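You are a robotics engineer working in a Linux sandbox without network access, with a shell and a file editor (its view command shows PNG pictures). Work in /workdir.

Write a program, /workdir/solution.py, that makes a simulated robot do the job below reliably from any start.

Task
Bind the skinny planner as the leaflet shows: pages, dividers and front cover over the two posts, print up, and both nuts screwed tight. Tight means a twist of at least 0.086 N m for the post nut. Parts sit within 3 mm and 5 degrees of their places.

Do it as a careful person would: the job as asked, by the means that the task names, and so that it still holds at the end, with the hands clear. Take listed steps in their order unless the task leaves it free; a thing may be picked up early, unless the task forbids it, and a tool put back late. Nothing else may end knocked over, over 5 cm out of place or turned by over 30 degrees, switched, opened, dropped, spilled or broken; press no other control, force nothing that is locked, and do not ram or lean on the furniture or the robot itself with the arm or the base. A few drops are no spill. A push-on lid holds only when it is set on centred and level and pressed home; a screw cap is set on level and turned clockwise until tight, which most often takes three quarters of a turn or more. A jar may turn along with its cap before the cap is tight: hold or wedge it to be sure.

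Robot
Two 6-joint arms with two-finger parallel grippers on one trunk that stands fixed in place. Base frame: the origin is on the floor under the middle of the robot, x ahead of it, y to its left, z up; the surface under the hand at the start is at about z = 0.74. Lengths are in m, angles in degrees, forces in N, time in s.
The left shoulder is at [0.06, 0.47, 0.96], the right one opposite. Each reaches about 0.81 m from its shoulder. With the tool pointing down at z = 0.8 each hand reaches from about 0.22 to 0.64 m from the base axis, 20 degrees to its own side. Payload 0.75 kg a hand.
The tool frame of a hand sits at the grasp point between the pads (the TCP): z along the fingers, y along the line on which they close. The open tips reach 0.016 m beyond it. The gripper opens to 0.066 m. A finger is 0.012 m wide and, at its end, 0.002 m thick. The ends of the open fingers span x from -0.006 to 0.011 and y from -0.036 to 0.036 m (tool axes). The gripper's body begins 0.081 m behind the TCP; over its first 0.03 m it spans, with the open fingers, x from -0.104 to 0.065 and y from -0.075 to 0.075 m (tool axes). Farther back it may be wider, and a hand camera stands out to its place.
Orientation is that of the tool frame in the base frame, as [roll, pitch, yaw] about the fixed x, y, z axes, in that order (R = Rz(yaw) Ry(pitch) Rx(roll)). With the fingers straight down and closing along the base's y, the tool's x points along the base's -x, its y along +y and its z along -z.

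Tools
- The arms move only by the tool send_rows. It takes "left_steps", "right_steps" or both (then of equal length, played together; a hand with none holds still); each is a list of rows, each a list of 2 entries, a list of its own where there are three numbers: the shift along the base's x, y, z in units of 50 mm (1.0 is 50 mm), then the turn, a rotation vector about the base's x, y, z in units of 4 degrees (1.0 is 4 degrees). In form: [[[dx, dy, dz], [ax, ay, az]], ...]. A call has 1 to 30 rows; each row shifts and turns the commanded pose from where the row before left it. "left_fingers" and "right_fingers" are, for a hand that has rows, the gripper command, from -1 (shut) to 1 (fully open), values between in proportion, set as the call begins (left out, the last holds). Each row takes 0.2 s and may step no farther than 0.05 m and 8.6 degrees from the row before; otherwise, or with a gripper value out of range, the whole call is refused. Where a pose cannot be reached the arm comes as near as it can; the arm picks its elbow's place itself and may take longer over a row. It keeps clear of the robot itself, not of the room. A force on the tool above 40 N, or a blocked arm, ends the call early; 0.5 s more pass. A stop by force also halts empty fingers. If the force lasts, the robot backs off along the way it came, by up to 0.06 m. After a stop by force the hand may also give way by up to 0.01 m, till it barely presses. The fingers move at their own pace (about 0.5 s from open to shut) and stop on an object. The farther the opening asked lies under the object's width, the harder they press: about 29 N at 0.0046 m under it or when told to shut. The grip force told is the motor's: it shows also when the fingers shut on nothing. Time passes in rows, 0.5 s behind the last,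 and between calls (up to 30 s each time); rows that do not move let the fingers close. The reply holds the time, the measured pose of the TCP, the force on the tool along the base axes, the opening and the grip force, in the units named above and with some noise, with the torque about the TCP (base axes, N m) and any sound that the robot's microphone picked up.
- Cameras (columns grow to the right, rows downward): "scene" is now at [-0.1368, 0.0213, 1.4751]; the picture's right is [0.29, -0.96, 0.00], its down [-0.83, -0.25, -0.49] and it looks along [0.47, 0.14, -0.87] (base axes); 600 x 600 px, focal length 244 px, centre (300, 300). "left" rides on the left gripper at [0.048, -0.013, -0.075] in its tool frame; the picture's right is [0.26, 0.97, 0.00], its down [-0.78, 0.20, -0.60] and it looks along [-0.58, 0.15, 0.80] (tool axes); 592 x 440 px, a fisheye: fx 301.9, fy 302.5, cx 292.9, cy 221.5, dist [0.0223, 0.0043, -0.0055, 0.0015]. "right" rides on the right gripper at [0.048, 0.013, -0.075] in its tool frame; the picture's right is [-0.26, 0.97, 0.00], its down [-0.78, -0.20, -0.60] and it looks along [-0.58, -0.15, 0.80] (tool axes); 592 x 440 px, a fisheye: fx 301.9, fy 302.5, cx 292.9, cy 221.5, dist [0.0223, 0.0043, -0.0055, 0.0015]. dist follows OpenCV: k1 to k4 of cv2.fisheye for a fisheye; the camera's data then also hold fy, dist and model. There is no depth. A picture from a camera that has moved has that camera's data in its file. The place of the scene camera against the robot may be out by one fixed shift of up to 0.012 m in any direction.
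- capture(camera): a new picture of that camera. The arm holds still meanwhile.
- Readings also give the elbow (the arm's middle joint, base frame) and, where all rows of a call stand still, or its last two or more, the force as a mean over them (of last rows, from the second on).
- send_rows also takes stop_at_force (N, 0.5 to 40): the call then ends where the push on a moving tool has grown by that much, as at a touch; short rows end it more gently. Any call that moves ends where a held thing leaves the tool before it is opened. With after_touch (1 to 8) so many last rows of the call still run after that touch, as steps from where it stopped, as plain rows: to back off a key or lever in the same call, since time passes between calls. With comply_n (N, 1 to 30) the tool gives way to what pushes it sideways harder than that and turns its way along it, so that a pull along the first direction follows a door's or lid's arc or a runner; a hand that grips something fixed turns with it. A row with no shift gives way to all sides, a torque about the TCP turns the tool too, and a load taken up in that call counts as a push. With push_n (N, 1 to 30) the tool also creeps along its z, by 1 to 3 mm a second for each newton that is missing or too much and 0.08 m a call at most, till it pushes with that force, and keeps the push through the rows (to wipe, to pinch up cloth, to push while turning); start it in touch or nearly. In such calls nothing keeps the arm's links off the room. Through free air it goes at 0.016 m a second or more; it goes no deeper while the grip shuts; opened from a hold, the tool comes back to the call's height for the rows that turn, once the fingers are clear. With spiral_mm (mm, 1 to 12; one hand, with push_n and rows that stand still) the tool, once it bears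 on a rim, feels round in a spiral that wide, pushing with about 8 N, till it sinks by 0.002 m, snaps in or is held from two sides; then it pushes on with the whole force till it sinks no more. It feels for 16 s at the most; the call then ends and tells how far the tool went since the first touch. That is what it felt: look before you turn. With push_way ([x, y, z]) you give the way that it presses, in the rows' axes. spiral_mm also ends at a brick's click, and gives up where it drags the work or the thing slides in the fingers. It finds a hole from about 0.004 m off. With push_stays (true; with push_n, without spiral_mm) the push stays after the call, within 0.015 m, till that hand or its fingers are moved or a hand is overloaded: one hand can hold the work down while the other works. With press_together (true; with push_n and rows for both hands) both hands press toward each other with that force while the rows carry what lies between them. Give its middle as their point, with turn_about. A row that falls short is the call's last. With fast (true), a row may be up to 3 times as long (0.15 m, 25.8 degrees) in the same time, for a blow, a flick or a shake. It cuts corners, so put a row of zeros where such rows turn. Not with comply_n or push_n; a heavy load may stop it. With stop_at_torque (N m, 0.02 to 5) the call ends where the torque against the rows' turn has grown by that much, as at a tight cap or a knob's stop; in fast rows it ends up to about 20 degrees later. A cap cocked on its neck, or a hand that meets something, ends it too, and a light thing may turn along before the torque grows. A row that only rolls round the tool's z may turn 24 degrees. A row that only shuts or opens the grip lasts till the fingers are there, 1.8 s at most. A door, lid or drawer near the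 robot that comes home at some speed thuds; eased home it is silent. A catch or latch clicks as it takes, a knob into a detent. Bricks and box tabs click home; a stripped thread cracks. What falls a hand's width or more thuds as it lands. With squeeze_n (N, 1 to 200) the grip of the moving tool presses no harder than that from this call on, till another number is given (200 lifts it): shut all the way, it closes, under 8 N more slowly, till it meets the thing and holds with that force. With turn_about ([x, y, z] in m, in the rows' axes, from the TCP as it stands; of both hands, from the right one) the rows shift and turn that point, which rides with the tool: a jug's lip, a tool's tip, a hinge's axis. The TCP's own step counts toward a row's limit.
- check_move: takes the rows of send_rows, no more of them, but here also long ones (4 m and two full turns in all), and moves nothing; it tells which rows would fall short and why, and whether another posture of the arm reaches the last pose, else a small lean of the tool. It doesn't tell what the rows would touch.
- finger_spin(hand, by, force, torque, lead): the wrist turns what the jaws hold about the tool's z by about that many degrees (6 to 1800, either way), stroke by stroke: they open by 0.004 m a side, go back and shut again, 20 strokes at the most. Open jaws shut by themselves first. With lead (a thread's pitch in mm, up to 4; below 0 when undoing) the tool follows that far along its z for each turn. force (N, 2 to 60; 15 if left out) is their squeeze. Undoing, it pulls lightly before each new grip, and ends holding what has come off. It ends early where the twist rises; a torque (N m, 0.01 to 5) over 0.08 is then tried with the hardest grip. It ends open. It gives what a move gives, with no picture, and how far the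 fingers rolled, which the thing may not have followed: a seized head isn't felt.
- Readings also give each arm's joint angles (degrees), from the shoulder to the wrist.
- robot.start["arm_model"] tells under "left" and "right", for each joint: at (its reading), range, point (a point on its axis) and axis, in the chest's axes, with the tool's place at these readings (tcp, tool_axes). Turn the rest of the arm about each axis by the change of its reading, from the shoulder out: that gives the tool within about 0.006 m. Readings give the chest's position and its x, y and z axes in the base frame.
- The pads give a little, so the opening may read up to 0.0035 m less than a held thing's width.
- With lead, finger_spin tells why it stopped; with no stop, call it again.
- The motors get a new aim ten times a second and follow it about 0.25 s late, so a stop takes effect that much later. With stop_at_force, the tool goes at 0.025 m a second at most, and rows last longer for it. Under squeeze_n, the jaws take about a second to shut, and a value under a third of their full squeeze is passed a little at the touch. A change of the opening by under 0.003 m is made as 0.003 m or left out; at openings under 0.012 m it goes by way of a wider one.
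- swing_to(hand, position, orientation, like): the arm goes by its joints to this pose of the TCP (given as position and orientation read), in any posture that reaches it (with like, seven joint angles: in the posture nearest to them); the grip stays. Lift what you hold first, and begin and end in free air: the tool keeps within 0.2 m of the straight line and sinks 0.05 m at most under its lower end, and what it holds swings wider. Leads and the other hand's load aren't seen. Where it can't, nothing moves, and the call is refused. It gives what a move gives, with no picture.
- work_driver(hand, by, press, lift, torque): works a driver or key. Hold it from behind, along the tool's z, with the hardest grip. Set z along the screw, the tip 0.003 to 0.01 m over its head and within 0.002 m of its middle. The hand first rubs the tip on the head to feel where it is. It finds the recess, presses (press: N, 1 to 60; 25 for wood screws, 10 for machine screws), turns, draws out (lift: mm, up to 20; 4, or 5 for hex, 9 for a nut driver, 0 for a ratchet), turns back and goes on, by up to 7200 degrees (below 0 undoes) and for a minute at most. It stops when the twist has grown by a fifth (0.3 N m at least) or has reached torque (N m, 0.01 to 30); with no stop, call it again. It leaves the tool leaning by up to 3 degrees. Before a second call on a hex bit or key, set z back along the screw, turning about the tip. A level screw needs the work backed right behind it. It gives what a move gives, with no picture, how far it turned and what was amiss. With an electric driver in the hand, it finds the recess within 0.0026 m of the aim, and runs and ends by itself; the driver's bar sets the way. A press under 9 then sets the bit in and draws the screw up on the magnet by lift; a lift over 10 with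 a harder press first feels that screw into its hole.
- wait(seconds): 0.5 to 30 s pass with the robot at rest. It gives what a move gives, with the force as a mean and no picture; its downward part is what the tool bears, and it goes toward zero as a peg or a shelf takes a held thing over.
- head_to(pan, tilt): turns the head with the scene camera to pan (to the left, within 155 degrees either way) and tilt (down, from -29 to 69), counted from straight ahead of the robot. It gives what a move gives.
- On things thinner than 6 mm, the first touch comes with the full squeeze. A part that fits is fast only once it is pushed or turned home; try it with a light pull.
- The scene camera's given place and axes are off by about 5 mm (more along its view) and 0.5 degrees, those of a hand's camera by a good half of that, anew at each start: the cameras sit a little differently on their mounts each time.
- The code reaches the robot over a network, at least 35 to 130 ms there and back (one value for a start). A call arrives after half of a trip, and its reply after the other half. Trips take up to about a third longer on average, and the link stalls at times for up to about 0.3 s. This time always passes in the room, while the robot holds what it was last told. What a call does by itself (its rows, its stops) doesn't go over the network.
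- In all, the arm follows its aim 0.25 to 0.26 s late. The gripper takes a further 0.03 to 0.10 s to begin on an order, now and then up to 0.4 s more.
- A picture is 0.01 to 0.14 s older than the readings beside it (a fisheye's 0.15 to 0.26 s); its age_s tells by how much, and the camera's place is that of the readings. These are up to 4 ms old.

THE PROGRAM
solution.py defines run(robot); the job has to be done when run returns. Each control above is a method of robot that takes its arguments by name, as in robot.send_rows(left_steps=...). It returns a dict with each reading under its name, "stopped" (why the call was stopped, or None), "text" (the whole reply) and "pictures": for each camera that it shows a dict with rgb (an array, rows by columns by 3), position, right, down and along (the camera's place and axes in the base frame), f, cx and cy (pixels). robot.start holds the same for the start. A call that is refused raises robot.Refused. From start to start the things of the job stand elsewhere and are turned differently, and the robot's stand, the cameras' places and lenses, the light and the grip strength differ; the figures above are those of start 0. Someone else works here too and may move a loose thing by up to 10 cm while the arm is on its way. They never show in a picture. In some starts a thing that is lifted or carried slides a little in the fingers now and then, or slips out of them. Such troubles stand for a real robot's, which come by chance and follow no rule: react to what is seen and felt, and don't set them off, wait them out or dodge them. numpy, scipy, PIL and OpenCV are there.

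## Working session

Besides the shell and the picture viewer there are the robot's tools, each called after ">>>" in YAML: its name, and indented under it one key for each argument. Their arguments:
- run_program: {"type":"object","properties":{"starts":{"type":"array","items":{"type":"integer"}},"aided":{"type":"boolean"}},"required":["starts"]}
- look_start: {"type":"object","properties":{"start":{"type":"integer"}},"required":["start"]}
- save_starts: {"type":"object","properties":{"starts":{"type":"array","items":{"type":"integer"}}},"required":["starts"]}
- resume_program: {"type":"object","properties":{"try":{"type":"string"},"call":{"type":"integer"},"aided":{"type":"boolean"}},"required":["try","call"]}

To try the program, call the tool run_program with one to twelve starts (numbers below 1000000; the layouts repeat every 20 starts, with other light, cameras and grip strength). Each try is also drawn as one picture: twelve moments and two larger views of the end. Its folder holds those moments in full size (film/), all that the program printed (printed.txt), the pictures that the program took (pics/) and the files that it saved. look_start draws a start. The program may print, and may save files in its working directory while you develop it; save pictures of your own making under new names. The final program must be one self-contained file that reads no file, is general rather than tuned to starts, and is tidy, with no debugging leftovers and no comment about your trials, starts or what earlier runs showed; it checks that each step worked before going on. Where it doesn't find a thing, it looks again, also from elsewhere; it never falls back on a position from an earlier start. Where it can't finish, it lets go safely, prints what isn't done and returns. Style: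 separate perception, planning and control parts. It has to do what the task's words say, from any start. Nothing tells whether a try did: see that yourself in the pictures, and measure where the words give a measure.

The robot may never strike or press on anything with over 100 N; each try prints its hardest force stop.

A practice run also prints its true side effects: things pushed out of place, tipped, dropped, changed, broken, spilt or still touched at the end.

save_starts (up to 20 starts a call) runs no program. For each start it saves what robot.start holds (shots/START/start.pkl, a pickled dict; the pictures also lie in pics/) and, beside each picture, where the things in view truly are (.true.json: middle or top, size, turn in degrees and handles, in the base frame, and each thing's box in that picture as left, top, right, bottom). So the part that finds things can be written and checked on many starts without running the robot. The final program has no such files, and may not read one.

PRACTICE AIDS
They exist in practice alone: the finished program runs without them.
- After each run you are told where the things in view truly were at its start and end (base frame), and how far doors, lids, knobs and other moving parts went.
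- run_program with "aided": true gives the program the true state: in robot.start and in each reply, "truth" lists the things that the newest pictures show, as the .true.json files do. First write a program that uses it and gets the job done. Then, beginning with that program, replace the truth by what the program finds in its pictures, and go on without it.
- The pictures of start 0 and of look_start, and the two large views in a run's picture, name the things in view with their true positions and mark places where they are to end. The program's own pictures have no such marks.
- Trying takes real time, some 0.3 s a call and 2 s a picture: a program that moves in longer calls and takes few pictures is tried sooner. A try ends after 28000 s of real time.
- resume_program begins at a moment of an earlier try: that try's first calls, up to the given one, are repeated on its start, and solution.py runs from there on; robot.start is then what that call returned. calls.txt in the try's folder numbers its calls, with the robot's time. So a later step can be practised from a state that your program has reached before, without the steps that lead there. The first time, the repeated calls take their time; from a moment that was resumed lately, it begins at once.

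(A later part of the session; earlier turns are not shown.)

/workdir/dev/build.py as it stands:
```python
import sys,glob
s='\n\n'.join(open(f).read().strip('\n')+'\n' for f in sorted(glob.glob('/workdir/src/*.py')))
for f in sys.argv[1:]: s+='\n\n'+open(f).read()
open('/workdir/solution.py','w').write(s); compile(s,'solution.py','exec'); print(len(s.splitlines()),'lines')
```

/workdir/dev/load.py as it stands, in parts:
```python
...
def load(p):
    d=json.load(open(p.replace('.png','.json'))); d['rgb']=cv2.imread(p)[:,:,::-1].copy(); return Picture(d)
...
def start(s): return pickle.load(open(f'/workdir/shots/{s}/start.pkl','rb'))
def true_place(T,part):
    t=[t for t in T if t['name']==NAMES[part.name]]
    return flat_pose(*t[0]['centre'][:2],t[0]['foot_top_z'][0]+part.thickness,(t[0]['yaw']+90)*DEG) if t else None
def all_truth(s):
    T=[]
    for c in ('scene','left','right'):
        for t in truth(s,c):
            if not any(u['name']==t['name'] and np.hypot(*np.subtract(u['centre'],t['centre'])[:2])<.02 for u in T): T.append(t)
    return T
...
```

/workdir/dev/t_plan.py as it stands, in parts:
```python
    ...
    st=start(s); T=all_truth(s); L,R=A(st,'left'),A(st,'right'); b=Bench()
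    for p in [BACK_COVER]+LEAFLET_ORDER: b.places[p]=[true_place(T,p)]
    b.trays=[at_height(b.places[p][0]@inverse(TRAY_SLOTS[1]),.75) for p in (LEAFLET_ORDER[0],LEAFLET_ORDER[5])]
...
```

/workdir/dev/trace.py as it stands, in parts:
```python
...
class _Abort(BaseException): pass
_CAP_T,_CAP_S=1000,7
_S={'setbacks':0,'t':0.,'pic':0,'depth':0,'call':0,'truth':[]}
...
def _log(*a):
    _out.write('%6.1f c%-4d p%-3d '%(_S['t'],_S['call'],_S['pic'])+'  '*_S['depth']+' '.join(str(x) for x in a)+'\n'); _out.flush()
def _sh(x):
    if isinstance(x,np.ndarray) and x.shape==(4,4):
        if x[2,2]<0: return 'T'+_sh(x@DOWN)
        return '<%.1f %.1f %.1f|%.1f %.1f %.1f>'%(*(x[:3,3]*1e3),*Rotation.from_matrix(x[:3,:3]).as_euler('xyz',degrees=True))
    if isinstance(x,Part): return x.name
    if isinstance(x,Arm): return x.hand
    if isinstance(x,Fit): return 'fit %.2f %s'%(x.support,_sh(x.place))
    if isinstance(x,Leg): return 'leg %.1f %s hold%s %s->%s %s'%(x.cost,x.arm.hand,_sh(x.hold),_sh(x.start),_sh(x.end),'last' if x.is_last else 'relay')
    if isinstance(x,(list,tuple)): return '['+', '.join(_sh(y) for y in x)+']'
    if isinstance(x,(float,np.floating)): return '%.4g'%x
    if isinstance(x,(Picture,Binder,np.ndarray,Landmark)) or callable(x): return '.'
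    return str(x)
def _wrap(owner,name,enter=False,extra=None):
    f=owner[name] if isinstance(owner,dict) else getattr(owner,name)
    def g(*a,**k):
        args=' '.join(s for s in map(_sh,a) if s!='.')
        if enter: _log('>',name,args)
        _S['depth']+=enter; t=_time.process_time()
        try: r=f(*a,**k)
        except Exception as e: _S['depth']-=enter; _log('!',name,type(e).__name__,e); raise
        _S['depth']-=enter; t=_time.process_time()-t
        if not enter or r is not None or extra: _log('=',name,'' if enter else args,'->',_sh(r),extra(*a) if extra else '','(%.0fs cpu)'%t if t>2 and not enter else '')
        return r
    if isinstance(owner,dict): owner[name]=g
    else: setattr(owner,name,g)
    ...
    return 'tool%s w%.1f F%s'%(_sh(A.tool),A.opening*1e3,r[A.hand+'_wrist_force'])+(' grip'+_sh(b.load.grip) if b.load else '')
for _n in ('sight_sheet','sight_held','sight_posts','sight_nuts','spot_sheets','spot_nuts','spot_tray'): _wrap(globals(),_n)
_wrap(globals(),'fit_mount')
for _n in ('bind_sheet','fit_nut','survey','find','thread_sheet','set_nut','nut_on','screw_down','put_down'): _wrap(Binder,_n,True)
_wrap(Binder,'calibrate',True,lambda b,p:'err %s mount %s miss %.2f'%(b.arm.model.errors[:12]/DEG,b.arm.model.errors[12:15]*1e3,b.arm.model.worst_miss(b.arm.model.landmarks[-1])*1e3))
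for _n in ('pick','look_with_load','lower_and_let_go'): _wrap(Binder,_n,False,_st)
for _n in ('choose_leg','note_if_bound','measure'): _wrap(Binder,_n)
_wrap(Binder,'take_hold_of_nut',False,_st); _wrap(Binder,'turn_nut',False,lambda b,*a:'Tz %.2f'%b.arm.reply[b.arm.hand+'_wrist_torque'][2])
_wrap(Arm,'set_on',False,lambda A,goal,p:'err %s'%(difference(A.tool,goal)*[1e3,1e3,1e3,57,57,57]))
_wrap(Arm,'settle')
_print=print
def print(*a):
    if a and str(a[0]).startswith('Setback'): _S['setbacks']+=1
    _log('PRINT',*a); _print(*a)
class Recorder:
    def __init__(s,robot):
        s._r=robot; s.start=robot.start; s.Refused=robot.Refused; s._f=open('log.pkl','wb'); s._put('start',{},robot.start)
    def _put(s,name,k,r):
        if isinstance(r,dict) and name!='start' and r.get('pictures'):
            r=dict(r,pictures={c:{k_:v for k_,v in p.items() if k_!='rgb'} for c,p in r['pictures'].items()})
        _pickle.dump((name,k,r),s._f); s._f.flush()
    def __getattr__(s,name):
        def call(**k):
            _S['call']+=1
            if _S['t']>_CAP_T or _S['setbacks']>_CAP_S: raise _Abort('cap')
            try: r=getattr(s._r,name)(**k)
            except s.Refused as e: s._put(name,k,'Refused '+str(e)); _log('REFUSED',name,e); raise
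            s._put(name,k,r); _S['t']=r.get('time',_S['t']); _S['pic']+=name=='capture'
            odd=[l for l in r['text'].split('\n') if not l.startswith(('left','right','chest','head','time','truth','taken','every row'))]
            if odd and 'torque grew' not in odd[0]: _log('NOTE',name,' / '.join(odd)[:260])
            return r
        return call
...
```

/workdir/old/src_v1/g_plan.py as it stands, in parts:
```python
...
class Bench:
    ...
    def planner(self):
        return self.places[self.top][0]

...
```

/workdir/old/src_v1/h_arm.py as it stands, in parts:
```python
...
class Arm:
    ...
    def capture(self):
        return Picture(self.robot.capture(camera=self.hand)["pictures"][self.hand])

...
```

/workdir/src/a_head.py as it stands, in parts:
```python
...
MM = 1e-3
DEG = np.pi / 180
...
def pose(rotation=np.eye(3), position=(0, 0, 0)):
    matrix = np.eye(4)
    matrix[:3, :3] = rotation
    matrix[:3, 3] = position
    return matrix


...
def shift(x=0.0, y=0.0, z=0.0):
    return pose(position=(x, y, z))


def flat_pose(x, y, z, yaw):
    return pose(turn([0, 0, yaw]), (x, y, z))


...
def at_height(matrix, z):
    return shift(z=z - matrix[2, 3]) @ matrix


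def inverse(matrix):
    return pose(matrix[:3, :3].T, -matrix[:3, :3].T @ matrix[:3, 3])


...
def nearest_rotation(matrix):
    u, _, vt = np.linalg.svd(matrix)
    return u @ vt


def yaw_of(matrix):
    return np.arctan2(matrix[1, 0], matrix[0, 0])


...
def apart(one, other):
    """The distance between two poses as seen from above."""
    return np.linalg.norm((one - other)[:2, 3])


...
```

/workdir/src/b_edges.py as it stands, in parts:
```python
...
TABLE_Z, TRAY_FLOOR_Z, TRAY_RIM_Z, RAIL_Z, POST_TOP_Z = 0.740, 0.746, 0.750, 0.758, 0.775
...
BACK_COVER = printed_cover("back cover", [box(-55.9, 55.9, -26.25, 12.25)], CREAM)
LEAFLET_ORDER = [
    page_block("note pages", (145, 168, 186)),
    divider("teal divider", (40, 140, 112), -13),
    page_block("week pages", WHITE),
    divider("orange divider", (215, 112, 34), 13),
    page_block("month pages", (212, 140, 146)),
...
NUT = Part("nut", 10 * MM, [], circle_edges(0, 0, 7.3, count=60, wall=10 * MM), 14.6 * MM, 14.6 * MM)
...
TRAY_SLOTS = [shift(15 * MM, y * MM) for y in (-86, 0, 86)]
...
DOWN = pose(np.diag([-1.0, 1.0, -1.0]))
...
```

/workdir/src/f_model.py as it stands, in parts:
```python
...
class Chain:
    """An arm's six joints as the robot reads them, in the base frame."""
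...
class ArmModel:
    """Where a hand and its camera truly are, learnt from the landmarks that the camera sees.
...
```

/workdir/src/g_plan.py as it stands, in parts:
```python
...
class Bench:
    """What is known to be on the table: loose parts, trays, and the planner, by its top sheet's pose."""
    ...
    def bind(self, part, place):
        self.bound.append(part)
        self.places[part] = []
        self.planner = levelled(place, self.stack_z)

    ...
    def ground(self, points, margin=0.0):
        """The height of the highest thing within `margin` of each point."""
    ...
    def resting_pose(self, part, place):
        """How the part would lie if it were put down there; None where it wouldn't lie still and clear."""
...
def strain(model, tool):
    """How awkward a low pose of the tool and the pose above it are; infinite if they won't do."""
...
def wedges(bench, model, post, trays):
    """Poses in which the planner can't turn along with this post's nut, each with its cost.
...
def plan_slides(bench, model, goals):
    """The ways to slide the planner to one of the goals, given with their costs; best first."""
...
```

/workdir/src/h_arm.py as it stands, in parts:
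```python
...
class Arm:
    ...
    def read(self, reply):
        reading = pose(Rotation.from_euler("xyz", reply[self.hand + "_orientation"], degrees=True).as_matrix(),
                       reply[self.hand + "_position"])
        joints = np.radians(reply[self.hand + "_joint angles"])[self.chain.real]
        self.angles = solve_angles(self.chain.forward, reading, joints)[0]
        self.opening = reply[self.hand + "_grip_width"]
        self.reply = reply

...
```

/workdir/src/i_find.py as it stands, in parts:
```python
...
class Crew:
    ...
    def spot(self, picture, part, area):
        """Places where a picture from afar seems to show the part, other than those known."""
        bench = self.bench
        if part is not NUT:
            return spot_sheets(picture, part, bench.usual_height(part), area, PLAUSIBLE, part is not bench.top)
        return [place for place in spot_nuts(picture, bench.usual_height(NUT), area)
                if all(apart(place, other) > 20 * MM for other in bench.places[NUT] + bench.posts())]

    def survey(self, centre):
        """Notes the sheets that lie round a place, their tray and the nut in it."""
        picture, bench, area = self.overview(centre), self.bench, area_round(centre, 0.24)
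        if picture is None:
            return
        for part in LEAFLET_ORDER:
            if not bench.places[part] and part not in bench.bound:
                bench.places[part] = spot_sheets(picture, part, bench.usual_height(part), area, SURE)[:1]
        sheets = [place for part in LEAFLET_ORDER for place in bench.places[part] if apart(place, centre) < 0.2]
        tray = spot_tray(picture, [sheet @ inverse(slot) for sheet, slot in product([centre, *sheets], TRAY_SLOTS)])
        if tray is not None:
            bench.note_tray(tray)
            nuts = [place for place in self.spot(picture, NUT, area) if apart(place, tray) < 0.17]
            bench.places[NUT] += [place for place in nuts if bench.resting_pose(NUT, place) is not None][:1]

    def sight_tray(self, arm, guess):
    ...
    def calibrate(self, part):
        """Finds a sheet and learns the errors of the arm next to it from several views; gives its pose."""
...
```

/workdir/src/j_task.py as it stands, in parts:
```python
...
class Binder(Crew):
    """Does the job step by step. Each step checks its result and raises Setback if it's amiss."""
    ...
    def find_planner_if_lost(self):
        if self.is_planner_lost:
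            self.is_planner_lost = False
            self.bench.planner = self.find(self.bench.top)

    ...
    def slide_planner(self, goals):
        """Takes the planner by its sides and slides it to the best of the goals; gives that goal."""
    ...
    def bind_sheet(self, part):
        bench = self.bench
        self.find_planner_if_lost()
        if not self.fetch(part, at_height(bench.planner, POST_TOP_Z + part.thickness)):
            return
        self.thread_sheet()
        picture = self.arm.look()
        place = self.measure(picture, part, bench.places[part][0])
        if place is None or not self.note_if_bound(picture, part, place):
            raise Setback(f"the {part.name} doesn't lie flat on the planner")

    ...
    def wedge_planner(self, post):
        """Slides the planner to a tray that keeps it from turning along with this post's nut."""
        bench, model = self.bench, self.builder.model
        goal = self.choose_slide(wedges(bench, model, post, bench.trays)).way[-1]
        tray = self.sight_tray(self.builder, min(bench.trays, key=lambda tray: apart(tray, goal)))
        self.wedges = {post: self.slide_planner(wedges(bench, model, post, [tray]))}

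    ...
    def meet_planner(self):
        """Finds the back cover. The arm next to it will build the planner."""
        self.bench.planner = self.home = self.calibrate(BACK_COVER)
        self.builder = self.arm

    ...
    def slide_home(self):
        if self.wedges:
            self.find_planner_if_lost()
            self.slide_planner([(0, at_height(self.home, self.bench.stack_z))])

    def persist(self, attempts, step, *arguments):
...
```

```bash
cd /workdir && python - <<'E'
def sub(f,a,b):
    s=open(f).read(); assert s.count(a)==1,(f,a,s.count(a))
    open(f,'w').write(s.replace(a,b))
j='src/j_task.py'
sub(j,'''        self.bench.planner = self.home = self.calibrate(BACK_COVER)''','''        self.bench.planner = self.calibrate(BACK_COVER)''')
sub(j,'''        if self.wedges:
            self.find_planner_if_lost()
            self.slide_planner([(0, at_height(self.home, self.bench.stack_z))])
''','''        self.find_planner_if_lost()
        self.slide_planner([(0, self.home)])
''')
sub(j,'''        bench, model = self.bench, self.builder.model
        goal =''','''        bench, model = self.bench, self.builder.model
        self.home = bench.planner if self.home is None else self.home
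        goal =''')
sub('src/i_find.py','''            nuts = [place for place in self.spot(picture, NUT, area) if apart(place, tray) < 0.17]
            bench.places[NUT] += [place for place in nuts if bench.resting_pose(NUT, place) is not None][:1]
''','''            bench.places[NUT] += [place for place in self.spot(picture, NUT, area)
                                  if bench.ground(place[None, :3, 3], 3 * MM)[0] == TRAY_FLOOR_Z][:1]
''')
t='dev/trace.py'
sub(t,"_CAP_T,_CAP_S=1000,7","_CAP_T,_CAP_S=1500,7")
sub(t,"'spot_nuts','spot_tray'): _wrap(globals(),_n)","'spot_nuts','spot_tray','sight_level_sheet','sight_nut_on_post'): _wrap(globals(),_n)")
sub(t,"'screw_down','put_down'): _wrap","'screw_down','put_down','wedge_planner','slide_planner','slide_home','overview'): _wrap")
sub(t,"for _n in ('choose_leg','note_if_bound','measure'): _wrap(Binder,_n)","""for _n in ('choose_leg','choose_slide','sight_tray'): _wrap(Binder,_n)
_wrap(Binder,'note_if_bound',quiet=True)
_wb=Binder.wind_back
def _wind_back(b,*a):
    _wb(b,*a)
    if _S['truth']: _S['all']=True; b.robot.capture(camera=b.arm.hand); _S['all']=False
Binder.wind_back=_wind_back""")
sub(t,"def _wrap(owner,name,enter=False,extra=None):","def _wrap(owner,name,enter=False,extra=None,quiet=False):")
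sub(t,"        if not enter or r is not None or extra:","        if quiet and not r: return r\n        if not enter or r is not None or extra:")
sub(t,"    if isinstance(x,(list,tuple)):","    if isinstance(x,Slide): return 'slide %.1f %s %s'%(x.cost,_sh(x.grip),_sh(x.way))\n    if isinstance(x,(list,tuple)) and len(x)>6: return '[%d]'%len(x)\n    if isinstance(x,(list,tuple)):")
sub(t,"_wrap(globals(),'fit_mount')\n","")
sub(t,"_wrap(Arm,'settle')\n","")
sub(t,"            odd=[","            if name=='capture': _truth(r.get('truth',[]))\n            odd=[")
sub(t,"class Recorder:","""def _truth(T):
    out=[]
    for t in T:
        n=t['name']
        if not any(w in n for w in ('cover','block','divider','nut','tray','leaflet')): continue
        same=[u for u in _S['truth'] if u['name']==n]
        u=min(same,key=lambda u:np.linalg.norm(np.subtract(u['centre'],t['centre']))) if same else None
        d=np.linalg.norm(np.subtract(u['centre'],t['centre'])) if u else 9
        if u is None or (n=='post nut' and len(same)<2 and d>.1): _S['truth'].append(dict(t)); new=True
        else:
            new=d>.0025 or abs((u['yaw']-t['yaw']+180)%360-180)>2 or abs(u['tilt']-t['tilt'])>2 or (_S.get('all') and (n=='back cover' or (n=='post nut' and t['centre'][2]>.765)))
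            if new: u.update(t)
        if new: out.append('%s(%d,%d,%d|%d,t%d)'%(''.join(w[:4] for w in n.split()[:2]),*np.round(np.array(t['centre'])*1e3),t['yaw']+90,t['tilt']))
    if out: _log('TRUE',' '.join(out))
class Recorder:""")
E
cat > dev/t_wedge.py <<'E'
exec(open('/workdir/dev/load.py').read())
import time
class A:
    def __init__(s,st,h):
        s.hand=h; chest=pose(nearest_rotation(np.array(st["chest axes"]).T), st["chest position"]); s.chain=Chain(st['arm_model'][h],chest); s.model=ArmModel(s.chain,np.eye(4))
f=lambda P:'(%d,%d,%d)'%(P[0,3]*1e3,P[1,3]*1e3,yaw_of(P)/DEG)
for s in map(int,sys.argv[1:]):
    st=start(s); T=all_truth(s); L=A(st,'left'); b=Bench()
    b.trays=[at_height(true_place(T,p)@inverse(TRAY_SLOTS[1]),.75) for p in (LEAFLET_ORDER[0],LEAFLET_ORDER[5])]
    P=true_place(T,BACK_COVER)
    for p in LEAFLET_ORDER: b.bind(p,P)
    home=b.planner; o='%2d %s'%(s,f(home)); t=time.time()
    for post in (0,1,None):
        S=plan_slides(b,L.model,wedges(b,L.model,post,b.trays) if post is not None else [(0,home)])
        if not S: o+=' | NONE'; continue
        b.planner=S[0].way[-1]; tr=min(b.trays,key=lambda t:apart(t,b.planner))
        o+=' | %.1f %s n%d'%(S[0].cost,f(b.planner),len(S))
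        if post is not None:
            views=[strain(L.model,at_height(tr@flat_pose(x,sd*y,0,-sd*yaw*DEG),.99)@DOWN) for sd in [np.sign((inverse(tr)@b.planner)[1,3])] for x,y,yaw in ((0,.13,75),(-.05,.15,55),(0,.19,90))]
            o+=' %s along%d v%s'%('P' if tr is b.trays[0] else 'C',(inverse(tr)@b.planner@shift(.0585*(1-2*post)))[0,3]*1e3,''.join('y' if v<np.inf else 'n' for v in views))
    print(o,'%.0fs'%(time.time()-t),flush=True)
E
sed -i 's/for p in \[BACK_COVER\]+LEAFLET_ORDER: b.places\[p\]=\[true_place(T,p)\]/for p in LEAFLET_ORDER: b.places[p]=[true_place(T,p)]\n    b.planner=true_place(T,BACK_COVER)/' dev/t_plan.py
python dev/t_wedge.py $(seq 0 19) & python dev/t_plan.py $(seq 0 19) > /tmp/plan.txt; wait; cat /tmp/plan.txt
```

```text
 0 (342,254,70) | 1.9 (358,342,170) n16 P along-3 vyyy | 2.0 (358,342,-10) n22 P along-3 vyyy | 1.4 (342,254,70) n2 1s
 1 (439,240,-145) | 2.1 (404,396,165) n10 P along-3 vyyy | 3.7 (337,132,175) n3 C along43 vyyy | 1.5 (439,240,-145) n2 0s
 2 (419,195,-75) | 2.3 (370,317,174) n18 P along-3 vyyy | 2.0 (370,317,-6) n22 P along-3 vyyy | 1.5 (419,195,-75) n1 1s
 3 (391,192,-31) | 2.2 (322,84,0) n13 C along23 vyyy | 2.4 (322,84,180) n18 C along23 vyyy | 2.1 (391,192,-31) n1 1s
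 4 (448,162,-9) | 2.8 (334,41,-1) n10 C along43 vyyy | 2.8 (421,259,-6) n14 P along-23 vyyy | 0.8 (448,162,-9) n2 0s
 5 (461,265,121) | 2.9 (419,318,171) n14 P along-63 vyyy | 2.1 (374,111,167) n14 C along3 vyyy | 1.7 (461,265,121) n1 0s
 6 (334,305,1) | 2.8 (317,151,-6) n11 C along43 vyyy | 2.9 (414,435,0) n12 P along-3 vyyy | 1.2 (334,305,1) n1 0s
 7 (446,244,-9) | 1.4 (334,205,-12) n15 C along3 vyyy | 2.0 (334,205,167) n16 C along3 vyyy | 2.3 (446,244,-9) n1 1s
 8 (350,260,17) | 2.0 (313,162,-12) n14 C along23 vyyy | 1.9 (395,320,-7) n18 P along-3 vyyy | 0.8 (350,260,17) n2 1s
 9 (380,185,-27) | 1.1 (335,149,-8) n16 C along3 vyyy | 1.9 (335,149,171) n18 C along3 vyyy | 1.7 (380,185,-27) n1 1s
10 (379,146,-98) | 2.5 (316,-10,-1) n11 C along3 vnny | 1.9 (316,-10,179) n16 C along3 vnny | 2.0 (379,146,-98) n2 0s
11 (309,190,-173) | 1.6 (409,276,175) n13 P along-3 vyyy | 2.0 (409,276,-5) n16 P along-3 vyyy | 2.3 (309,190,-173) n1 0s
12 (406,178,27) | 1.6 (354,85,-11) n17 C along3 vyyy | 1.8 (413,238,-9) n20 P along-3 vyyy | 0.8 (406,178,27) n2 1s
13 (404,140,-43) | 1.7 (319,60,-5) n8 C along3 vyyy | 1.9 (319,60,175) n16 C along3 vyyy | 2.0 (404,140,-43) n1 0s
14 (301,241,-5) | 2.8 (416,295,-179) n9 P along-3 vyyy | 2.0 (416,295,0) n14 P along-3 vyyy | 1.1 (301,241,-5) n2 0s
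15 (367,223,-4) | 1.9 (313,123,-9) n14 C along23 vyyy | 2.3 (396,336,-7) n18 P along-3 vyyy | 1.0 (367,223,-4) n2 1s
16 (418,218,121) | 1.7 (414,273,166) n14 P along-23 vyyy | 1.8 (328,129,168) n18 C along3 vyyy | 1.3 (418,218,121) n1 1s
17 (413,135,131) | 2.4 (363,30,-6) n8 C along3 vnyy | 1.9 (363,30,174) n16 C along3 vnyy | 1.2 (413,135,131) n1 0s
18 (358,273,-169) | 1.3 (367,348,167) n14 P along-3 vyyy | 2.4 (367,348,-13) n15 P along-3 vyyy | 1.8 (358,273,-169) n1 1s
19 (351,135,66) | 1.6 (356,68,-10) n18 C along3 vnyy | 1.9 (356,68,170) n16 C along3 vnyy | 1.3 (351,135,66) n1 1s
 0 | l0.2 | r5.0@-90,114,90 l2.3F | l0.2 | l0.3 | l0.2 | l1.4/-7F | l0.3 | l0.3 2s
 1 | l0.2 | r4.9@-90,114,90 l2.3F | l0.2 | l0.3 | l0.3 | l1.5/-7 | l0.3 | l0.2 3s
 2 | l0.1 | r5.0F@-90,114,-90 l2.2 | l0.1 | l0.2 | l0.1 | l2.0/-15 | l0.2 | l0.2 2s
 3 | l0.0 | r5.0@-90,114,-90 l2.2 | l0.0 | l0.1 | l0.0 | r2.8@15,86,0 l0.1 | l0.3 | r2.7@-80,70,0 l0.2 13s
 4 | l0.1 | r5.0@-90,114,-90 l2.2 | l0.1 | l2.0/-15 | l0.1 | r2.9@-72,74,0 l0.2 | l0.2 | r2.8@-80,100,0 l0.2 15s
 5 | l0.3 | r5.2@-90,100,90 l2.6F | l0.3 | l1.0/-7F | l0.3 | r2.9@-72,86,180 l0.2F | l0.2 | l1.4 21s
 6 | l0.1 | r5.3@-72,-74,180 l2.5/7 | l0.1 | l0.2 | l0.1 | l0.2 | l0.2 | l0.2 3s
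 7 | l0.0 | l2.7/-22 | l0.1 | l0.1 | l0.1 | l0.1 | l0.3 | l0.2 5s
 8 | l0.1 | r3.2@-72,-74,180 l0.4 | l0.1 | l0.2 | l0.1 | l0.2 | l0.2 | l0.3 3s
 9 | l0.0 | r7.7F@-90,-114,-90 l4.9/-22F | l0.1 | l0.1 | l0.0 | l1.3/-7 | l0.3 | l0.2 8s
10 | l0.1 | r5.9@-90,114,90 l3.3/7 | l0.1 | r6.0@-90,114,90 l3.3/7 | l0.1 | r4.9@-90,114,90 l2.3/7 | l0.3 | r2.8@-80,185,0 l0.2 26s
11 | l0.2 | r5.2@-90,114,-90 l2.4 | l0.3 | l1.1/-7F | l0.2 | r3.0@-72,86,180 l0.2F | l0.2 | r2.8@-80,185,0 l0.2 10s
12 | l0.1 | r5.0@-90,114,90 l2.4F | l0.2 | l1.2/-7 | l0.1 | r2.9@-72,86,0 l0.2 | l0.3 | r2.7@-80,70,0 l0.2 15s
13 | l0.0 | r5.0F@-90,114,-90 l2.2 | l0.0 | l1.2/-7 | l0.0 | r2.8@-72,74,0 l0.1 | l0.3 | r2.7@-80,70,0 l0.2 13s
14 | l0.1 | r10.1s@-90,100,90 l5.5s | l0.1 | l0.2 | l0.1 | r2.9@15,86,0 l0.2 | l0.2 | r2.8@-80,70,0 l0.2 11s
15 | l0.1 | r5.0F@-90,114,-90 l2.2 | l0.1 | l0.2 | l0.1 | l1.4/-7 | l0.3 | l0.3 3s
16 | l0.3 | r5.2@-90,100,90 l2.5F | l0.3 | l0.3F | l0.3 | l2.0/-15F | l0.3 | l0.2 9s
17 | l4.0@-90,114,90 l1.3F | r5.0@-90,114,90 l2.4F | l0.3F | r4.1@-72,86,180 l1.3/7F | l2.0/-7F | r3.8@-72,86,0 l1.1/-7F | l0.3 | r2.8@-110,100,0 l0.2 22s
18 | l0.3 | l2.1/-15F | l0.2 | l0.3F | l0.3 | l0.3F | l0.4 | l0.2 0s
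19 | l0.2 | r15.2@-90,-100,90 l12.6/30s | l0.2 | l2.1/-15F | l0.3 | r3.0@-72,86,180 l0.2F | l0.3 | r2.7@-80,100,0 l0.2 18s
```

```bash
cd /workdir && sed -i '1a cv2.setNumThreads(1)' dev/trace.py && python dev/build.py dev/trace.py && python -m pyflakes solution.py 2>/dev/null | head; python - <<'E'
import runpy
g=runpy.run_path('/workdir/solution.py'); print('ok')
E
```

```text
1995 lines
ok
```

>>> run_program:
  starts: [200,202,203,205,207,209,210,214,217,219]
  aided: true

```text
start 200: the program ran to its end; ended at 1294 s after 772 calls; force stops 0; side effects: pl nut1 is still touched; picture: runs/018_start200/film.png
truly, at the start (base frame, m): back cover middle [0.342, 0.254, 0.757], turned -20.0 degrees; note page block middle [0.325, 0.515, 0.76], turned -92.0 degrees; teal tab divider middle [0.344, -0.141, 0.759], turned -95.0 degrees; week page block middle [0.322, 0.429, 0.76], turned -92.0 degrees; orange tab divider middle [0.358, 0.031, 0.759], turned -95.0 degrees; month page block middle [0.327, 0.601, 0.76], turned -92.0 degrees; striped front cover middle [0.345, -0.055, 0.759], turned -95.0 degrees; post nut middle [0.227, 0.422, 0.751], turned -62.0 degrees; post nut middle [0.241, -0.046, 0.751], turned 85.0 degrees; cover tray middle [0.33, -0.053, 0.749], turned -95.0 degrees; planner leaflet middle [0.645, 0.236, 0.873], turned -100.0 degrees; folded teal t-shirt middle [0.53, -0.405, 0.771], turned -89.0 degrees; page tray middle [0.31, 0.515, 0.749], turned -92.0 degrees; folded teal t-shirt middle [0.54, -0.401, 0.75], turned -91.0 degrees
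truly, at the end (base frame, m): back cover middle [0.349, 0.352, 0.757], turned -102.0 degrees; teal tab divider middle [0.354, 0.351, 0.749], turned -102.0 degrees; orange tab divider middle [0.354, 0.35, 0.757], turned -103.0 degrees; striped front cover middle [0.348, 0.351, 0.765], turned -103.0 degrees; post nut middle [0.318, 0.377, 0.772], turned -151.0 degrees; post nut middle [0.388, 0.362, 0.772], turned -166.0 degrees; page tray middle [0.31, 0.521, 0.749], turned -92.0 degrees; planner leaflet middle [0.645, 0.236, 0.873], turned -100.0 degrees; folded teal t-shirt middle [0.53, -0.405, 0.771], turned -89.0 degrees; folded teal t-shirt middle [0.54, -0.401, 0.75], turned -91.0 degrees; cover tray middle [0.331, -0.05, 0.749], turned -95.0 degrees
Setback: the teal divider doesn't get nearer to the planner.
Setback: the left arm fell short (stopped in row 4 (left hand): the held thing left the tool; the commanded pose is now the measured one).
Setback: the fingers didn't get down round the front cover.
Setback: the nut doesn't sit tight on its post.
Setback: the fingers didn't close on the nut on its post.
Setback: the fingers didn't close on the nut on its post.
Setback: the fingers didn't close on the nut on its post.
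Setback: the fingers didn't close on the nut on its post.
ABORTED by dev cap

start 202: the program ran to its end; ended at 1185 s after 735 calls; force stops 0; side effects: none; picture: runs/018_start202/film.png
truly, at the start (base frame, m): back cover middle [0.418, 0.195, 0.757], turned -165.0 degrees; note page block middle [0.325, 0.487, 0.76], turned -88.0 degrees; teal tab divider middle [0.361, -0.145, 0.759], turned -93.0 degrees; week page block middle [0.328, 0.401, 0.76], turned -88.0 degrees; orange tab divider middle [0.371, 0.027, 0.759], turned -93.0 degrees; month page block middle [0.322, 0.573, 0.76], turned -88.0 degrees; striped front cover middle [0.36, -0.059, 0.759], turned -93.0 degrees; post nut middle [0.241, 0.453, 0.751], turned 52.0 degrees; post nut middle [0.255, -0.053, 0.751], turned 87.0 degrees; cover tray middle [0.345, -0.058, 0.749], turned -93.0 degrees; planner leaflet middle [0.634, 0.226, 0.873], turned -85.0 degrees; folded teal t-shirt middle [0.53, -0.404, 0.771], turned -89.0 degrees; folded teal t-shirt middle [0.54, -0.4, 0.75], turned -91.0 degrees; page tray middle [0.31, 0.487, 0.749], turned -88.0 degrees
truly, at the end (base frame, m): back cover middle [0.368, 0.325, 0.757], turned 70.0 degrees; orange tab divider middle [0.364, 0.327, 0.757], turned 69.0 degrees; striped front cover middle [0.369, 0.325, 0.765], turned 69.0 degrees; post nut middle [0.395, 0.296, 0.772], turned 116.0 degrees; post nut middle [0.256, -0.053, 0.751], turned 85.0 degrees; page tray middle [0.313, 0.507, 0.749], turned -87.0 degrees; planner leaflet middle [0.634, 0.226, 0.873], turned -85.0 degrees; folded teal t-shirt middle [0.53, -0.404, 0.771], turned -89.0 degrees; folded teal t-shirt middle [0.54, -0.4, 0.75], turned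 -91.0 degrees; cover tray middle [0.345, -0.058, 0.749], turned -93.0 degrees
Setback: the orange divider didn't go onto the posts.
Setback: the orange divider didn't go onto the posts.
Setback: the fingers didn't close on the nut on its post.
Setback: the fingers didn't close on the nut on its post.
Setback: the nut doesn't sit tight on its post.
Setback: the fingers didn't close on the nut on its post.
Setback: the nut didn't go onto its post.
Setback: the nut doesn't sit tight on its post.
ABORTED by dev cap

start 203: the program ran to its end; ended at 1281 s after 702 calls; force stops 0; side effects: none; picture: runs/018_start203/film.png
truly, at the start (base frame, m): back cover middle [0.391, 0.192, 0.757], turned -122.0 degrees; note page block middle [0.388, 0.49, 0.76], turned -91.0 degrees; teal tab divider middle [0.412, -0.163, 0.759], turned -82.0 degrees; week page block middle [0.387, 0.404, 0.76], turned -91.0 degrees; orange tab divider middle [0.389, 0.008, 0.759], turned -82.0 degrees; month page block middle [0.39, 0.576, 0.76], turned -91.0 degrees; striped front cover middle [0.395, -0.078, 0.759], turned -82.0 degrees; post nut middle [0.294, 0.419, 0.751], turned 158.0 degrees; post nut middle [0.291, -0.093, 0.751], turned 98.0 degrees; cover tray middle [0.38, -0.08, 0.749], turned -82.0 degrees
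truly, at the end (base frame, m): back cover middle [0.348, 0.073, 0.757], turned -86.0 degrees; note page block middle [0.349, 0.073, 0.745], turned -86.0 degrees; teal tab divider middle [0.354, 0.073, 0.749], turned -87.0 degrees; week page block middle [0.348, 0.073, 0.753], turned -86.0 degrees; orange tab divider middle [0.354, 0.073, 0.757], turned -86.0 degrees; month page block middle [0.348, 0.072, 0.761], turned -86.0 degrees; striped front cover middle [0.348, 0.072, 0.765], turned -86.0 degrees; post nut middle [0.311, 0.089, 0.772], turned -152.0 degrees; post nut middle [0.289, -0.024, 0.751], turned 102.0 degrees; cover tray middle [0.381, -0.089, 0.749], turned -83.0 degrees; planner leaflet middle [0.664, 0.165, 0.873], turned -86.0 degrees; folded teal t-shirt middle [0.58, -0.455, 0.771], turned -89.0 degrees; folded teal t-shirt middle [0.59, -0.451, 0.75], turned -91.0 degrees; page tray middle [0.373, 0.49, 0.749], turned -91.0 degrees
Setback: the nut doesn't sit tight on its post.
Setback: the turning of the nut was cut short (stopped in row 3 (left hand): the held thing left the tool; the commanded pose is now the measured one).
Setback: the nut didn't go onto its post.
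Setback: the turning of the nut was cut short (stopped in row 9 (left hand): the held thing left the tool; the commanded pose is now the measured one).
Setback: the turning of the nut was cut short (stopped in row 7 (left hand): the held thing left the tool; the commanded pose is now the measured one).
Setback: the nut didn't go onto its post.
Setback: the turning of the nut was cut short (stopped in row 18 (left hand): the held thing left the tool; the commanded pose is now the measured one).
Setback: the turning of the nut was cut short (stopped in row 5 (left hand): the held thing left the tool; the commanded pose is now the measured one).
ABORTED by dev cap

start 205: the program ran to its end; ended at 1371 s after 805 calls; force stops 0; side effects: none; picture: runs/018_start205/film.png
truly, at the start (base frame, m): back cover middle [0.462, 0.265, 0.757], turned 32.0 degrees; note page block middle [0.44, 0.489, 0.76], turned -90.0 degrees; teal tab divider middle [0.426, -0.152, 0.759], turned -95.0 degrees; week page block middle [0.44, 0.403, 0.76], turned -90.0 degrees; orange tab divider middle [0.441, 0.02, 0.759], turned -95.0 degrees; month page block middle [0.44, 0.575, 0.76], turned -90.0 degrees; striped front cover middle [0.428, -0.065, 0.759], turned -95.0 degrees; post nut middle [0.335, 0.489, 0.751], turned 90.0 degrees; post nut middle [0.324, -0.057, 0.751], turned 85.0 degrees; cover tray middle [0.413, -0.064, 0.749], turned -95.0 degrees; page tray middle [0.425, 0.489, 0.749], turned -90.0 degrees; planner leaflet middle [0.734, 0.23, 0.873], turned -87.0 degrees
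truly, at the end (base frame, m): back cover middle [0.345, 0.075, 0.757], turned -100.0 degrees; note page block middle [0.346, 0.074, 0.745], turned -99.0 degrees; teal tab divider middle [0.351, 0.074, 0.749], turned -100.0 degrees; week page block middle [0.346, 0.074, 0.753], turned -99.0 degrees; orange tab divider middle [0.351, 0.074, 0.757], turned -99.0 degrees; month page block middle [0.346, 0.074, 0.761], turned -99.0 degrees; striped front cover middle [0.346, 0.074, 0.765], turned -99.0 degrees; post nut middle [0.336, 0.489, 0.753], turned 1.0 degrees; page tray middle [0.425, 0.49, 0.749], turned -90.0 degrees; cover tray middle [0.4, -0.106, 0.749], turned -90.0 degrees; folded teal t-shirt middle [0.63, -0.405, 0.771], turned -89.0 degrees; folded teal t-shirt middle [0.64, -0.401, 0.75], turned -91.0 degrees
Setback: the teal divider didn't go onto the posts.
Setback: the fingers didn't close on the nut.
Setback: the fingers didn't close on the nut on its post.
Setback: the turning of the nut was cut short (stopped in row 3 (left hand): the held thing left the tool; the commanded pose is now the measured one).
Setback: the nut can't be found or reached.
Setback: the fingers didn't close on the nut on its post.
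Setback: the left arm can't reach [0.4 0.1 1. ].
Setback: the nut can't be found or reached.
ABORTED by dev cap

start 207: the program ran to its end; ended at 1498 s after 935 calls; force stops 0; side effects: none; picture: runs/018_start207/film.png
truly, at the start (base frame, m): back cover middle [0.446, 0.244, 0.757], turned -100.0 degrees; note page block middle [0.41, 0.509, 0.76], turned -87.0 degrees; teal tab divider middle [0.385, -0.057, 0.759], turned -95.0 degrees; week page block middle [0.413, 0.424, 0.76], turned -87.0 degrees; orange tab divider middle [0.401, 0.114, 0.759], turned -95.0 degrees; month page block middle [0.406, 0.595, 0.76], turned -87.0 degrees; striped front cover middle [0.388, 0.029, 0.759], turned -95.0 degrees; post nut middle [0.313, 0.419, 0.751], turned 38.0 degrees; post nut middle [0.283, 0.039, 0.751], turned 85.0 degrees; cover tray middle [0.373, 0.031, 0.749], turned -95.0 degrees; page tray middle [0.395, 0.509, 0.749], turned -87.0 degrees; planner leaflet middle [0.657, 0.283, 0.873], turned -89.0 degrees
truly, at the end (base frame, m): back cover middle [0.336, 0.2, 0.757], turned 76.0 degrees; note page block middle [0.335, 0.2, 0.745], turned 76.0 degrees; teal tab divider middle [0.33, 0.201, 0.749], turned 76.0 degrees; week page block middle [0.335, 0.2, 0.753], turned 76.0 degrees; orange tab divider middle [0.33, 0.201, 0.757], turned 76.0 degrees; month page block middle [0.336, 0.2, 0.761], turned 76.0 degrees; striped front cover middle [0.336, 0.2, 0.765], turned 76.0 degrees; page tray middle [0.395, 0.509, 0.749], turned -87.0 degrees; folded teal t-shirt middle [0.58, -0.355, 0.771], turned -89.0 degrees; folded teal t-shirt middle [0.59, -0.351, 0.75], turned -91.0 degrees
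Setback: the turning of the nut was cut short (stopped in row 10 (left hand): the held thing left the tool; the commanded pose is now the measured one).
Setback: the nut can't be found or reached.
Setback: the turning of the nut was cut short (stopped in row 12 (left hand): the held thing left the tool; the commanded pose is now the measured one).
Setback: the nut can't be found or reached.
Setback: the turning of the nut was cut short (stopped in row 19 (left hand): the held thing left the tool; the commanded pose is now the measured one).
Setback: the nut can't be found or reached.
Setback: the turning of the nut was cut short (stopped in row 16 (left hand): the held thing left the tool; the commanded pose is now the measured one).
Setback: the nut can't be found or reached.
ABORTED by dev cap

start 209: the program ran to its end; ended at 1259 s after 722 calls; force stops 0; side effects: none; picture: runs/018_start209/film.png
truly, at the start (base frame, m): back cover middle [0.38, 0.185, 0.757], turned -117.0 degrees; note page block middle [0.391, 0.455, 0.76], turned -90.0 degrees; teal tab divider middle [0.41, -0.107, 0.759], turned -90.0 degrees; week page block middle [0.391, 0.369, 0.76], turned -90.0 degrees; orange tab divider middle [0.411, 0.065, 0.759], turned -90.0 degrees; month page block middle [0.391, 0.541, 0.76], turned -90.0 degrees; striped front cover middle [0.405, -0.021, 0.759], turned -90.0 degrees; post nut middle [0.271, 0.42, 0.751], turned -90.0 degrees; post nut middle [0.3, -0.02, 0.751], turned 90.0 degrees; cover tray middle [0.39, -0.021, 0.749], turned -90.0 degrees; planner leaflet middle [0.66, 0.222, 0.873], turned -85.0 degrees; page tray middle [0.376, 0.455, 0.749], turned -90.0 degrees
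truly, at the end (base frame, m): back cover middle [0.376, 0.183, 0.757], turned -117.0 degrees; note page block middle [0.376, 0.183, 0.745], turned -117.0 degrees; teal tab divider middle [0.38, 0.18, 0.749], turned -116.0 degrees; week page block middle [0.375, 0.183, 0.753], turned -118.0 degrees; orange tab divider middle [0.38, 0.18, 0.757], turned -116.0 degrees; month page block middle [0.375, 0.183, 0.761], turned -116.0 degrees; striped front cover middle [0.375, 0.183, 0.765], turned -116.0 degrees; post nut middle [0.352, 0.215, 0.772], turned -53.0 degrees; post nut middle [0.416, 0.183, 0.772], turned -142.0 degrees; page tray middle [0.376, 0.475, 0.749], turned -90.0 degrees; folded teal t-shirt middle [0.58, -0.404, 0.771], turned -89.0 degrees; folded teal t-shirt middle [0.59, -0.4, 0.75], turned -91.0 degrees; planner leaflet middle [0.66, 0.222, 0.873], turned -85.0 degrees
Setback: the planner didn't get to where it was slid.
Setback: the nut isn't in the fingers as it was taken.
Setback: the fingers didn't close on the nut on its post.
Setback: the fingers didn't close on the nut on its post.
Setback: the turning of the nut was cut short (stopped in row 17 (left hand): the held thing left the tool; the commanded pose is now the measured one).
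The planner is bound and both nuts are tight.

start 210: the program ran to its end; ended at 1450 s after 819 calls; force stops 0; side effects: none; picture: runs/018_start210/film.png
truly, at the start (base frame, m): back cover middle [0.379, 0.146, 0.757], turned 172.0 degrees; note page block middle [0.391, 0.451, 0.76], turned -82.0 degrees; teal tab divider middle [0.422, -0.257, 0.759], turned -83.0 degrees; week page block middle [0.404, 0.366, 0.76], turned -82.0 degrees; orange tab divider middle [0.402, -0.086, 0.759], turned -83.0 degrees; month page block middle [0.378, 0.536, 0.76], turned -82.0 degrees; striped front cover middle [0.406, -0.172, 0.759], turned -83.0 degrees; post nut middle [0.31, 0.418, 0.751], turned -95.0 degrees; post nut middle [0.302, -0.185, 0.751], turned 97.0 degrees; cover tray middle [0.391, -0.174, 0.749], turned -83.0 degrees; folded teal t-shirt middle [0.58, -0.505, 0.771], turned -89.0 degrees; folded teal t-shirt middle [0.59, -0.501, 0.75], turned -91.0 degrees
truly, at the end (base frame, m): back cover middle [0.319, -0.024, 0.757], turned 88.0 degrees; note page block middle [0.32, -0.024, 0.745], turned 89.0 degrees; teal tab divider middle [0.314, -0.024, 0.749], turned 89.0 degrees; week page block middle [0.32, -0.023, 0.753], turned 89.0 degrees; orange tab divider middle [0.314, -0.023, 0.757], turned 89.0 degrees; month page block middle [0.319, -0.023, 0.761], turned 89.0 degrees; striped front cover middle [0.32, -0.024, 0.765], turned 89.0 degrees; post nut middle [0.355, -0.043, 0.772], turned -85.0 degrees; post nut middle [0.306, -0.217, 0.751], turned 97.0 degrees; cover tray middle [0.396, -0.208, 0.749], turned -82.0 degrees; page tray middle [0.376, 0.449, 0.749], turned -82.0 degrees; folded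 teal t-shirt middle [0.58, -0.505, 0.771], turned -89.0 degrees; folded teal t-shirt middle [0.59, -0.501, 0.75], turned -91.0 degrees
Setback: the month pages doesn't lie flat on the planner.
Setback: the nut doesn't sit tight on its post.
Setback: the nut doesn't sit tight on its post.
Setback: the turning of the nut was cut short (stopped in row 6 (left hand): the held thing left the tool; the commanded pose is now the measured one).
Setback: the turning of the nut was cut short (stopped in row 5 (left hand): the held thing left the tool; the commanded pose is now the measured one).
Setback: the turning of the nut was cut short (stopped in row 4 (left hand): the held thing left the tool; the commanded pose is now the measured one).
Setback: the nut can't be found or reached.
Setback: the nut can't be found or reached.
ABORTED by dev cap

start 214: the program ran to its end; ended at 1502 s after 1401 calls; force stops 0; side effects: none; picture: runs/018_start214/film.png
truly, at the start (base frame, m): back cover middle [0.301, 0.241, 0.757], turned -95.0 degrees; note page block middle [0.351, 0.458, 0.76], turned -81.0 degrees; teal tab divider middle [0.374, -0.176, 0.759], turned -84.0 degrees; week page block middle [0.365, 0.374, 0.76], turned -81.0 degrees; orange tab divider middle [0.356, -0.005, 0.759], turned -84.0 degrees; month page block middle [0.338, 0.543, 0.76], turned -81.0 degrees; striped front cover middle [0.359, -0.091, 0.759], turned -84.0 degrees; post nut middle [0.246, 0.371, 0.751], turned -147.0 degrees; post nut middle [0.255, -0.101, 0.751], turned 96.0 degrees; cover tray middle [0.345, -0.093, 0.749], turned -84.0 degrees; planner leaflet middle [0.613, 0.23, 0.873], turned -90.0 degrees; page tray middle [0.336, 0.456,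 0.749], turned -81.0 degrees; folded teal t-shirt middle [0.53, -0.405, 0.771], turned -89.0 degrees; folded teal t-shirt middle [0.54, -0.401, 0.75], turned -91.0 degrees
truly, at the end (base frame, m): back cover middle [0.299, 0.242, 0.757], turned -95.0 degrees; note page block middle [0.3, 0.241, 0.745], turned -95.0 degrees; teal tab divider middle [0.267, -0.218, 0.752], turned -175.0 degrees; week page block middle [0.365, 0.374, 0.76], turned -81.0 degrees; orange tab divider middle [0.356, -0.005, 0.759], turned -84.0 degrees; month page block middle [0.338, 0.543, 0.76], turned -81.0 degrees; striped front cover middle [0.359, -0.091, 0.759], turned -84.0 degrees; post nut middle [0.246, 0.371, 0.751], turned -147.0 degrees; post nut middle [0.254, -0.101, 0.751], turned 96.0 degrees; cover tray middle [0.344, -0.093, 0.749], turned -84.0 degrees; page tray middle [0.336, 0.456, 0.749], turned -81.0 degrees; folded teal t-shirt middle [0.53, -0.405, 0.771], turned -89.0 degrees; folded teal t-shirt middle [0.54, -0.401, 0.75], turned -91.0 degrees; planner leaflet middle [0.613, 0.23, 0.873], turned -90.0 degrees
Setback: the teal divider doesn't get nearer to the planner.
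Setback: the teal divider doesn't get nearer to the planner.
Setback: the teal divider doesn't get nearer to the planner.
Setback: the teal divider doesn't get nearer to the planner.
Setback: the teal divider can't be found or reached.
Setback: the teal divider doesn't get nearer to the planner.
ABORTED by dev cap

start 217: the program ran to its end; ended at 1292 s after 770 calls; force stops 0; side effects: pl front is still touched; picture: runs/018_start217/film.png
truly, at the start (base frame, m): back cover middle [0.413, 0.135, 0.757], turned 41.0 degrees; note page block middle [0.458, 0.387, 0.76], turned -98.0 degrees; teal tab divider middle [0.447, -0.224, 0.759], turned -88.0 degrees; week page block middle [0.446, 0.302, 0.76], turned -98.0 degrees; orange tab divider middle [0.441, -0.052, 0.759], turned -88.0 degrees; month page block middle [0.47, 0.472, 0.76], turned -98.0 degrees; striped front cover middle [0.438, -0.138, 0.759], turned -88.0 degrees; post nut middle [0.354, 0.402, 0.751], turned 82.0 degrees; post nut middle [0.323, -0.125, 0.751], turned 136.0 degrees; cover tray middle [0.423, -0.138, 0.749], turned -88.0 degrees; planner leaflet middle [0.719, 0.126, 0.873], turned -91.0 degrees; page tray middle [0.443, 0.389, 0.749], turned -98.0 degrees
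truly, at the end (base frame, m): back cover middle [0.378, 0.041, 0.757], turned -124.0 degrees; note page block middle [0.378, 0.042, 0.745], turned -124.0 degrees; teal tab divider middle [0.382, 0.039, 0.749], turned -123.0 degrees; week page block middle [0.378, 0.041, 0.753], turned -123.0 degrees; orange tab divider middle [0.382, 0.038, 0.757], turned -123.0 degrees; month page block middle [0.378, 0.041, 0.761], turned -123.0 degrees; striped front cover middle [0.378, 0.041, 0.765], turned -123.0 degrees; post nut middle [0.358, 0.077, 0.771], turned 22.0 degrees; post nut middle [0.322, -0.154, 0.754], turned -119.0 degrees; cover tray middle [0.42, -0.17, 0.749], turned -86.0 degrees; page tray middle [0.443, 0.389, 0.749], turned -98.0 degrees; planner leaflet middle [0.719, 0.126, 0.873], turned -91.0 degrees; folded teal t-shirt middle [0.63, -0.504, 0.771], turned -89.0 degrees; folded teal t-shirt middle [0.64, -0.5, 0.75], turned -91.0 degrees
Setback: the front cover doesn't lie flat on the planner.
Setback: the turning of the nut was cut short (stopped in row 12 (left hand): the held thing left the tool; the commanded pose is now the measured one).
Setback: the fingers didn't close on the nut.
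Setback: the turning of the nut was cut short (stopped in row 14 (left hand): the held thing left the tool; the commanded pose is now the measured one).
Setback: the nut can't be found or reached.
Setback: the turning of the nut was cut short (stopped in row 10 (left hand): the held thing left the tool; the commanded pose is now the measured one).
Setback: the turning of the nut was cut short (stopped in row 9 (left hand): the held thing left the tool; the commanded pose is now the measured one).
Setback: the turning of the nut was cut short (stopped in row 9 (left hand): the held thing left the tool; the commanded pose is now the measured one).
ABORTED by dev cap

start 219: the program ran to its end; ended at 1502 s after 811 calls; force stops 0; side effects: none; picture: runs/018_start219/film.png
truly, at the start (base frame, m): back cover middle [0.351, 0.135, 0.757], turned -24.0 degrees; note page block middle [0.399, 0.5, 0.76], turned -101.0 degrees; teal tab divider middle [0.422, -0.191, 0.759], turned -92.0 degrees; week page block middle [0.383, 0.415, 0.76], turned -101.0 degrees; orange tab divider middle [0.429, -0.019, 0.759], turned -92.0 degrees; month page block middle [0.414, 0.584, 0.76], turned -101.0 degrees; striped front cover middle [0.42, -0.105, 0.759], turned -92.0 degrees; post nut middle [0.295, 0.519, 0.751], turned 79.0 degrees; post nut middle [0.315, -0.101, 0.751], turned 88.0 degrees; cover tray middle [0.405, -0.104, 0.749], turned -92.0 degrees; folded teal t-shirt middle [0.58, -0.454, 0.771], turned -89.0 degrees; folded teal t-shirt middle [0.59, -0.45, 0.75], turned -91.0 degrees
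truly, at the end (base frame, m): back cover middle [0.398, 0.327, 0.757], turned 70.0 degrees; teal tab divider middle [0.394, 0.329, 0.749], turned 71.0 degrees; week page block middle [0.4, 0.328, 0.753], turned 70.0 degrees; orange tab divider middle [0.394, 0.329, 0.757], turned 70.0 degrees; month page block middle [0.399, 0.328, 0.761], turned 70.0 degrees; striped front cover middle [0.4, 0.328, 0.765], turned 70.0 degrees; post nut middle [0.426, 0.298, 0.772], turned -112.0 degrees; post nut middle [0.32, -0.072, 0.751], turned 92.0 degrees; page tray middle [0.402, 0.546, 0.749], turned -96.0 degrees; planner leaflet middle [0.693, 0.175, 0.873], turned -90.0 degrees; cover tray middle [0.396, -0.139, 0.749], turned -88.0 degrees; folded teal t-shirt middle [0.58, -0.454, 0.771], turned -89.0 degrees; folded teal t-shirt middle [0.59, -0.45, 0.75], turned -91.0 degrees
Setback: the front cover didn't go onto the posts.
Setback: the front cover didn't go onto the posts.
Setback: the front cover didn't go onto the posts.
Setback: the turning of the nut was cut short (stopped in row 8 (left hand): the held thing left the tool; the commanded pose is now the measured one).
Setback: the nut can't be found or reached.
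Setback: the nut doesn't sit tight on its post.
ABORTED by dev cap
```

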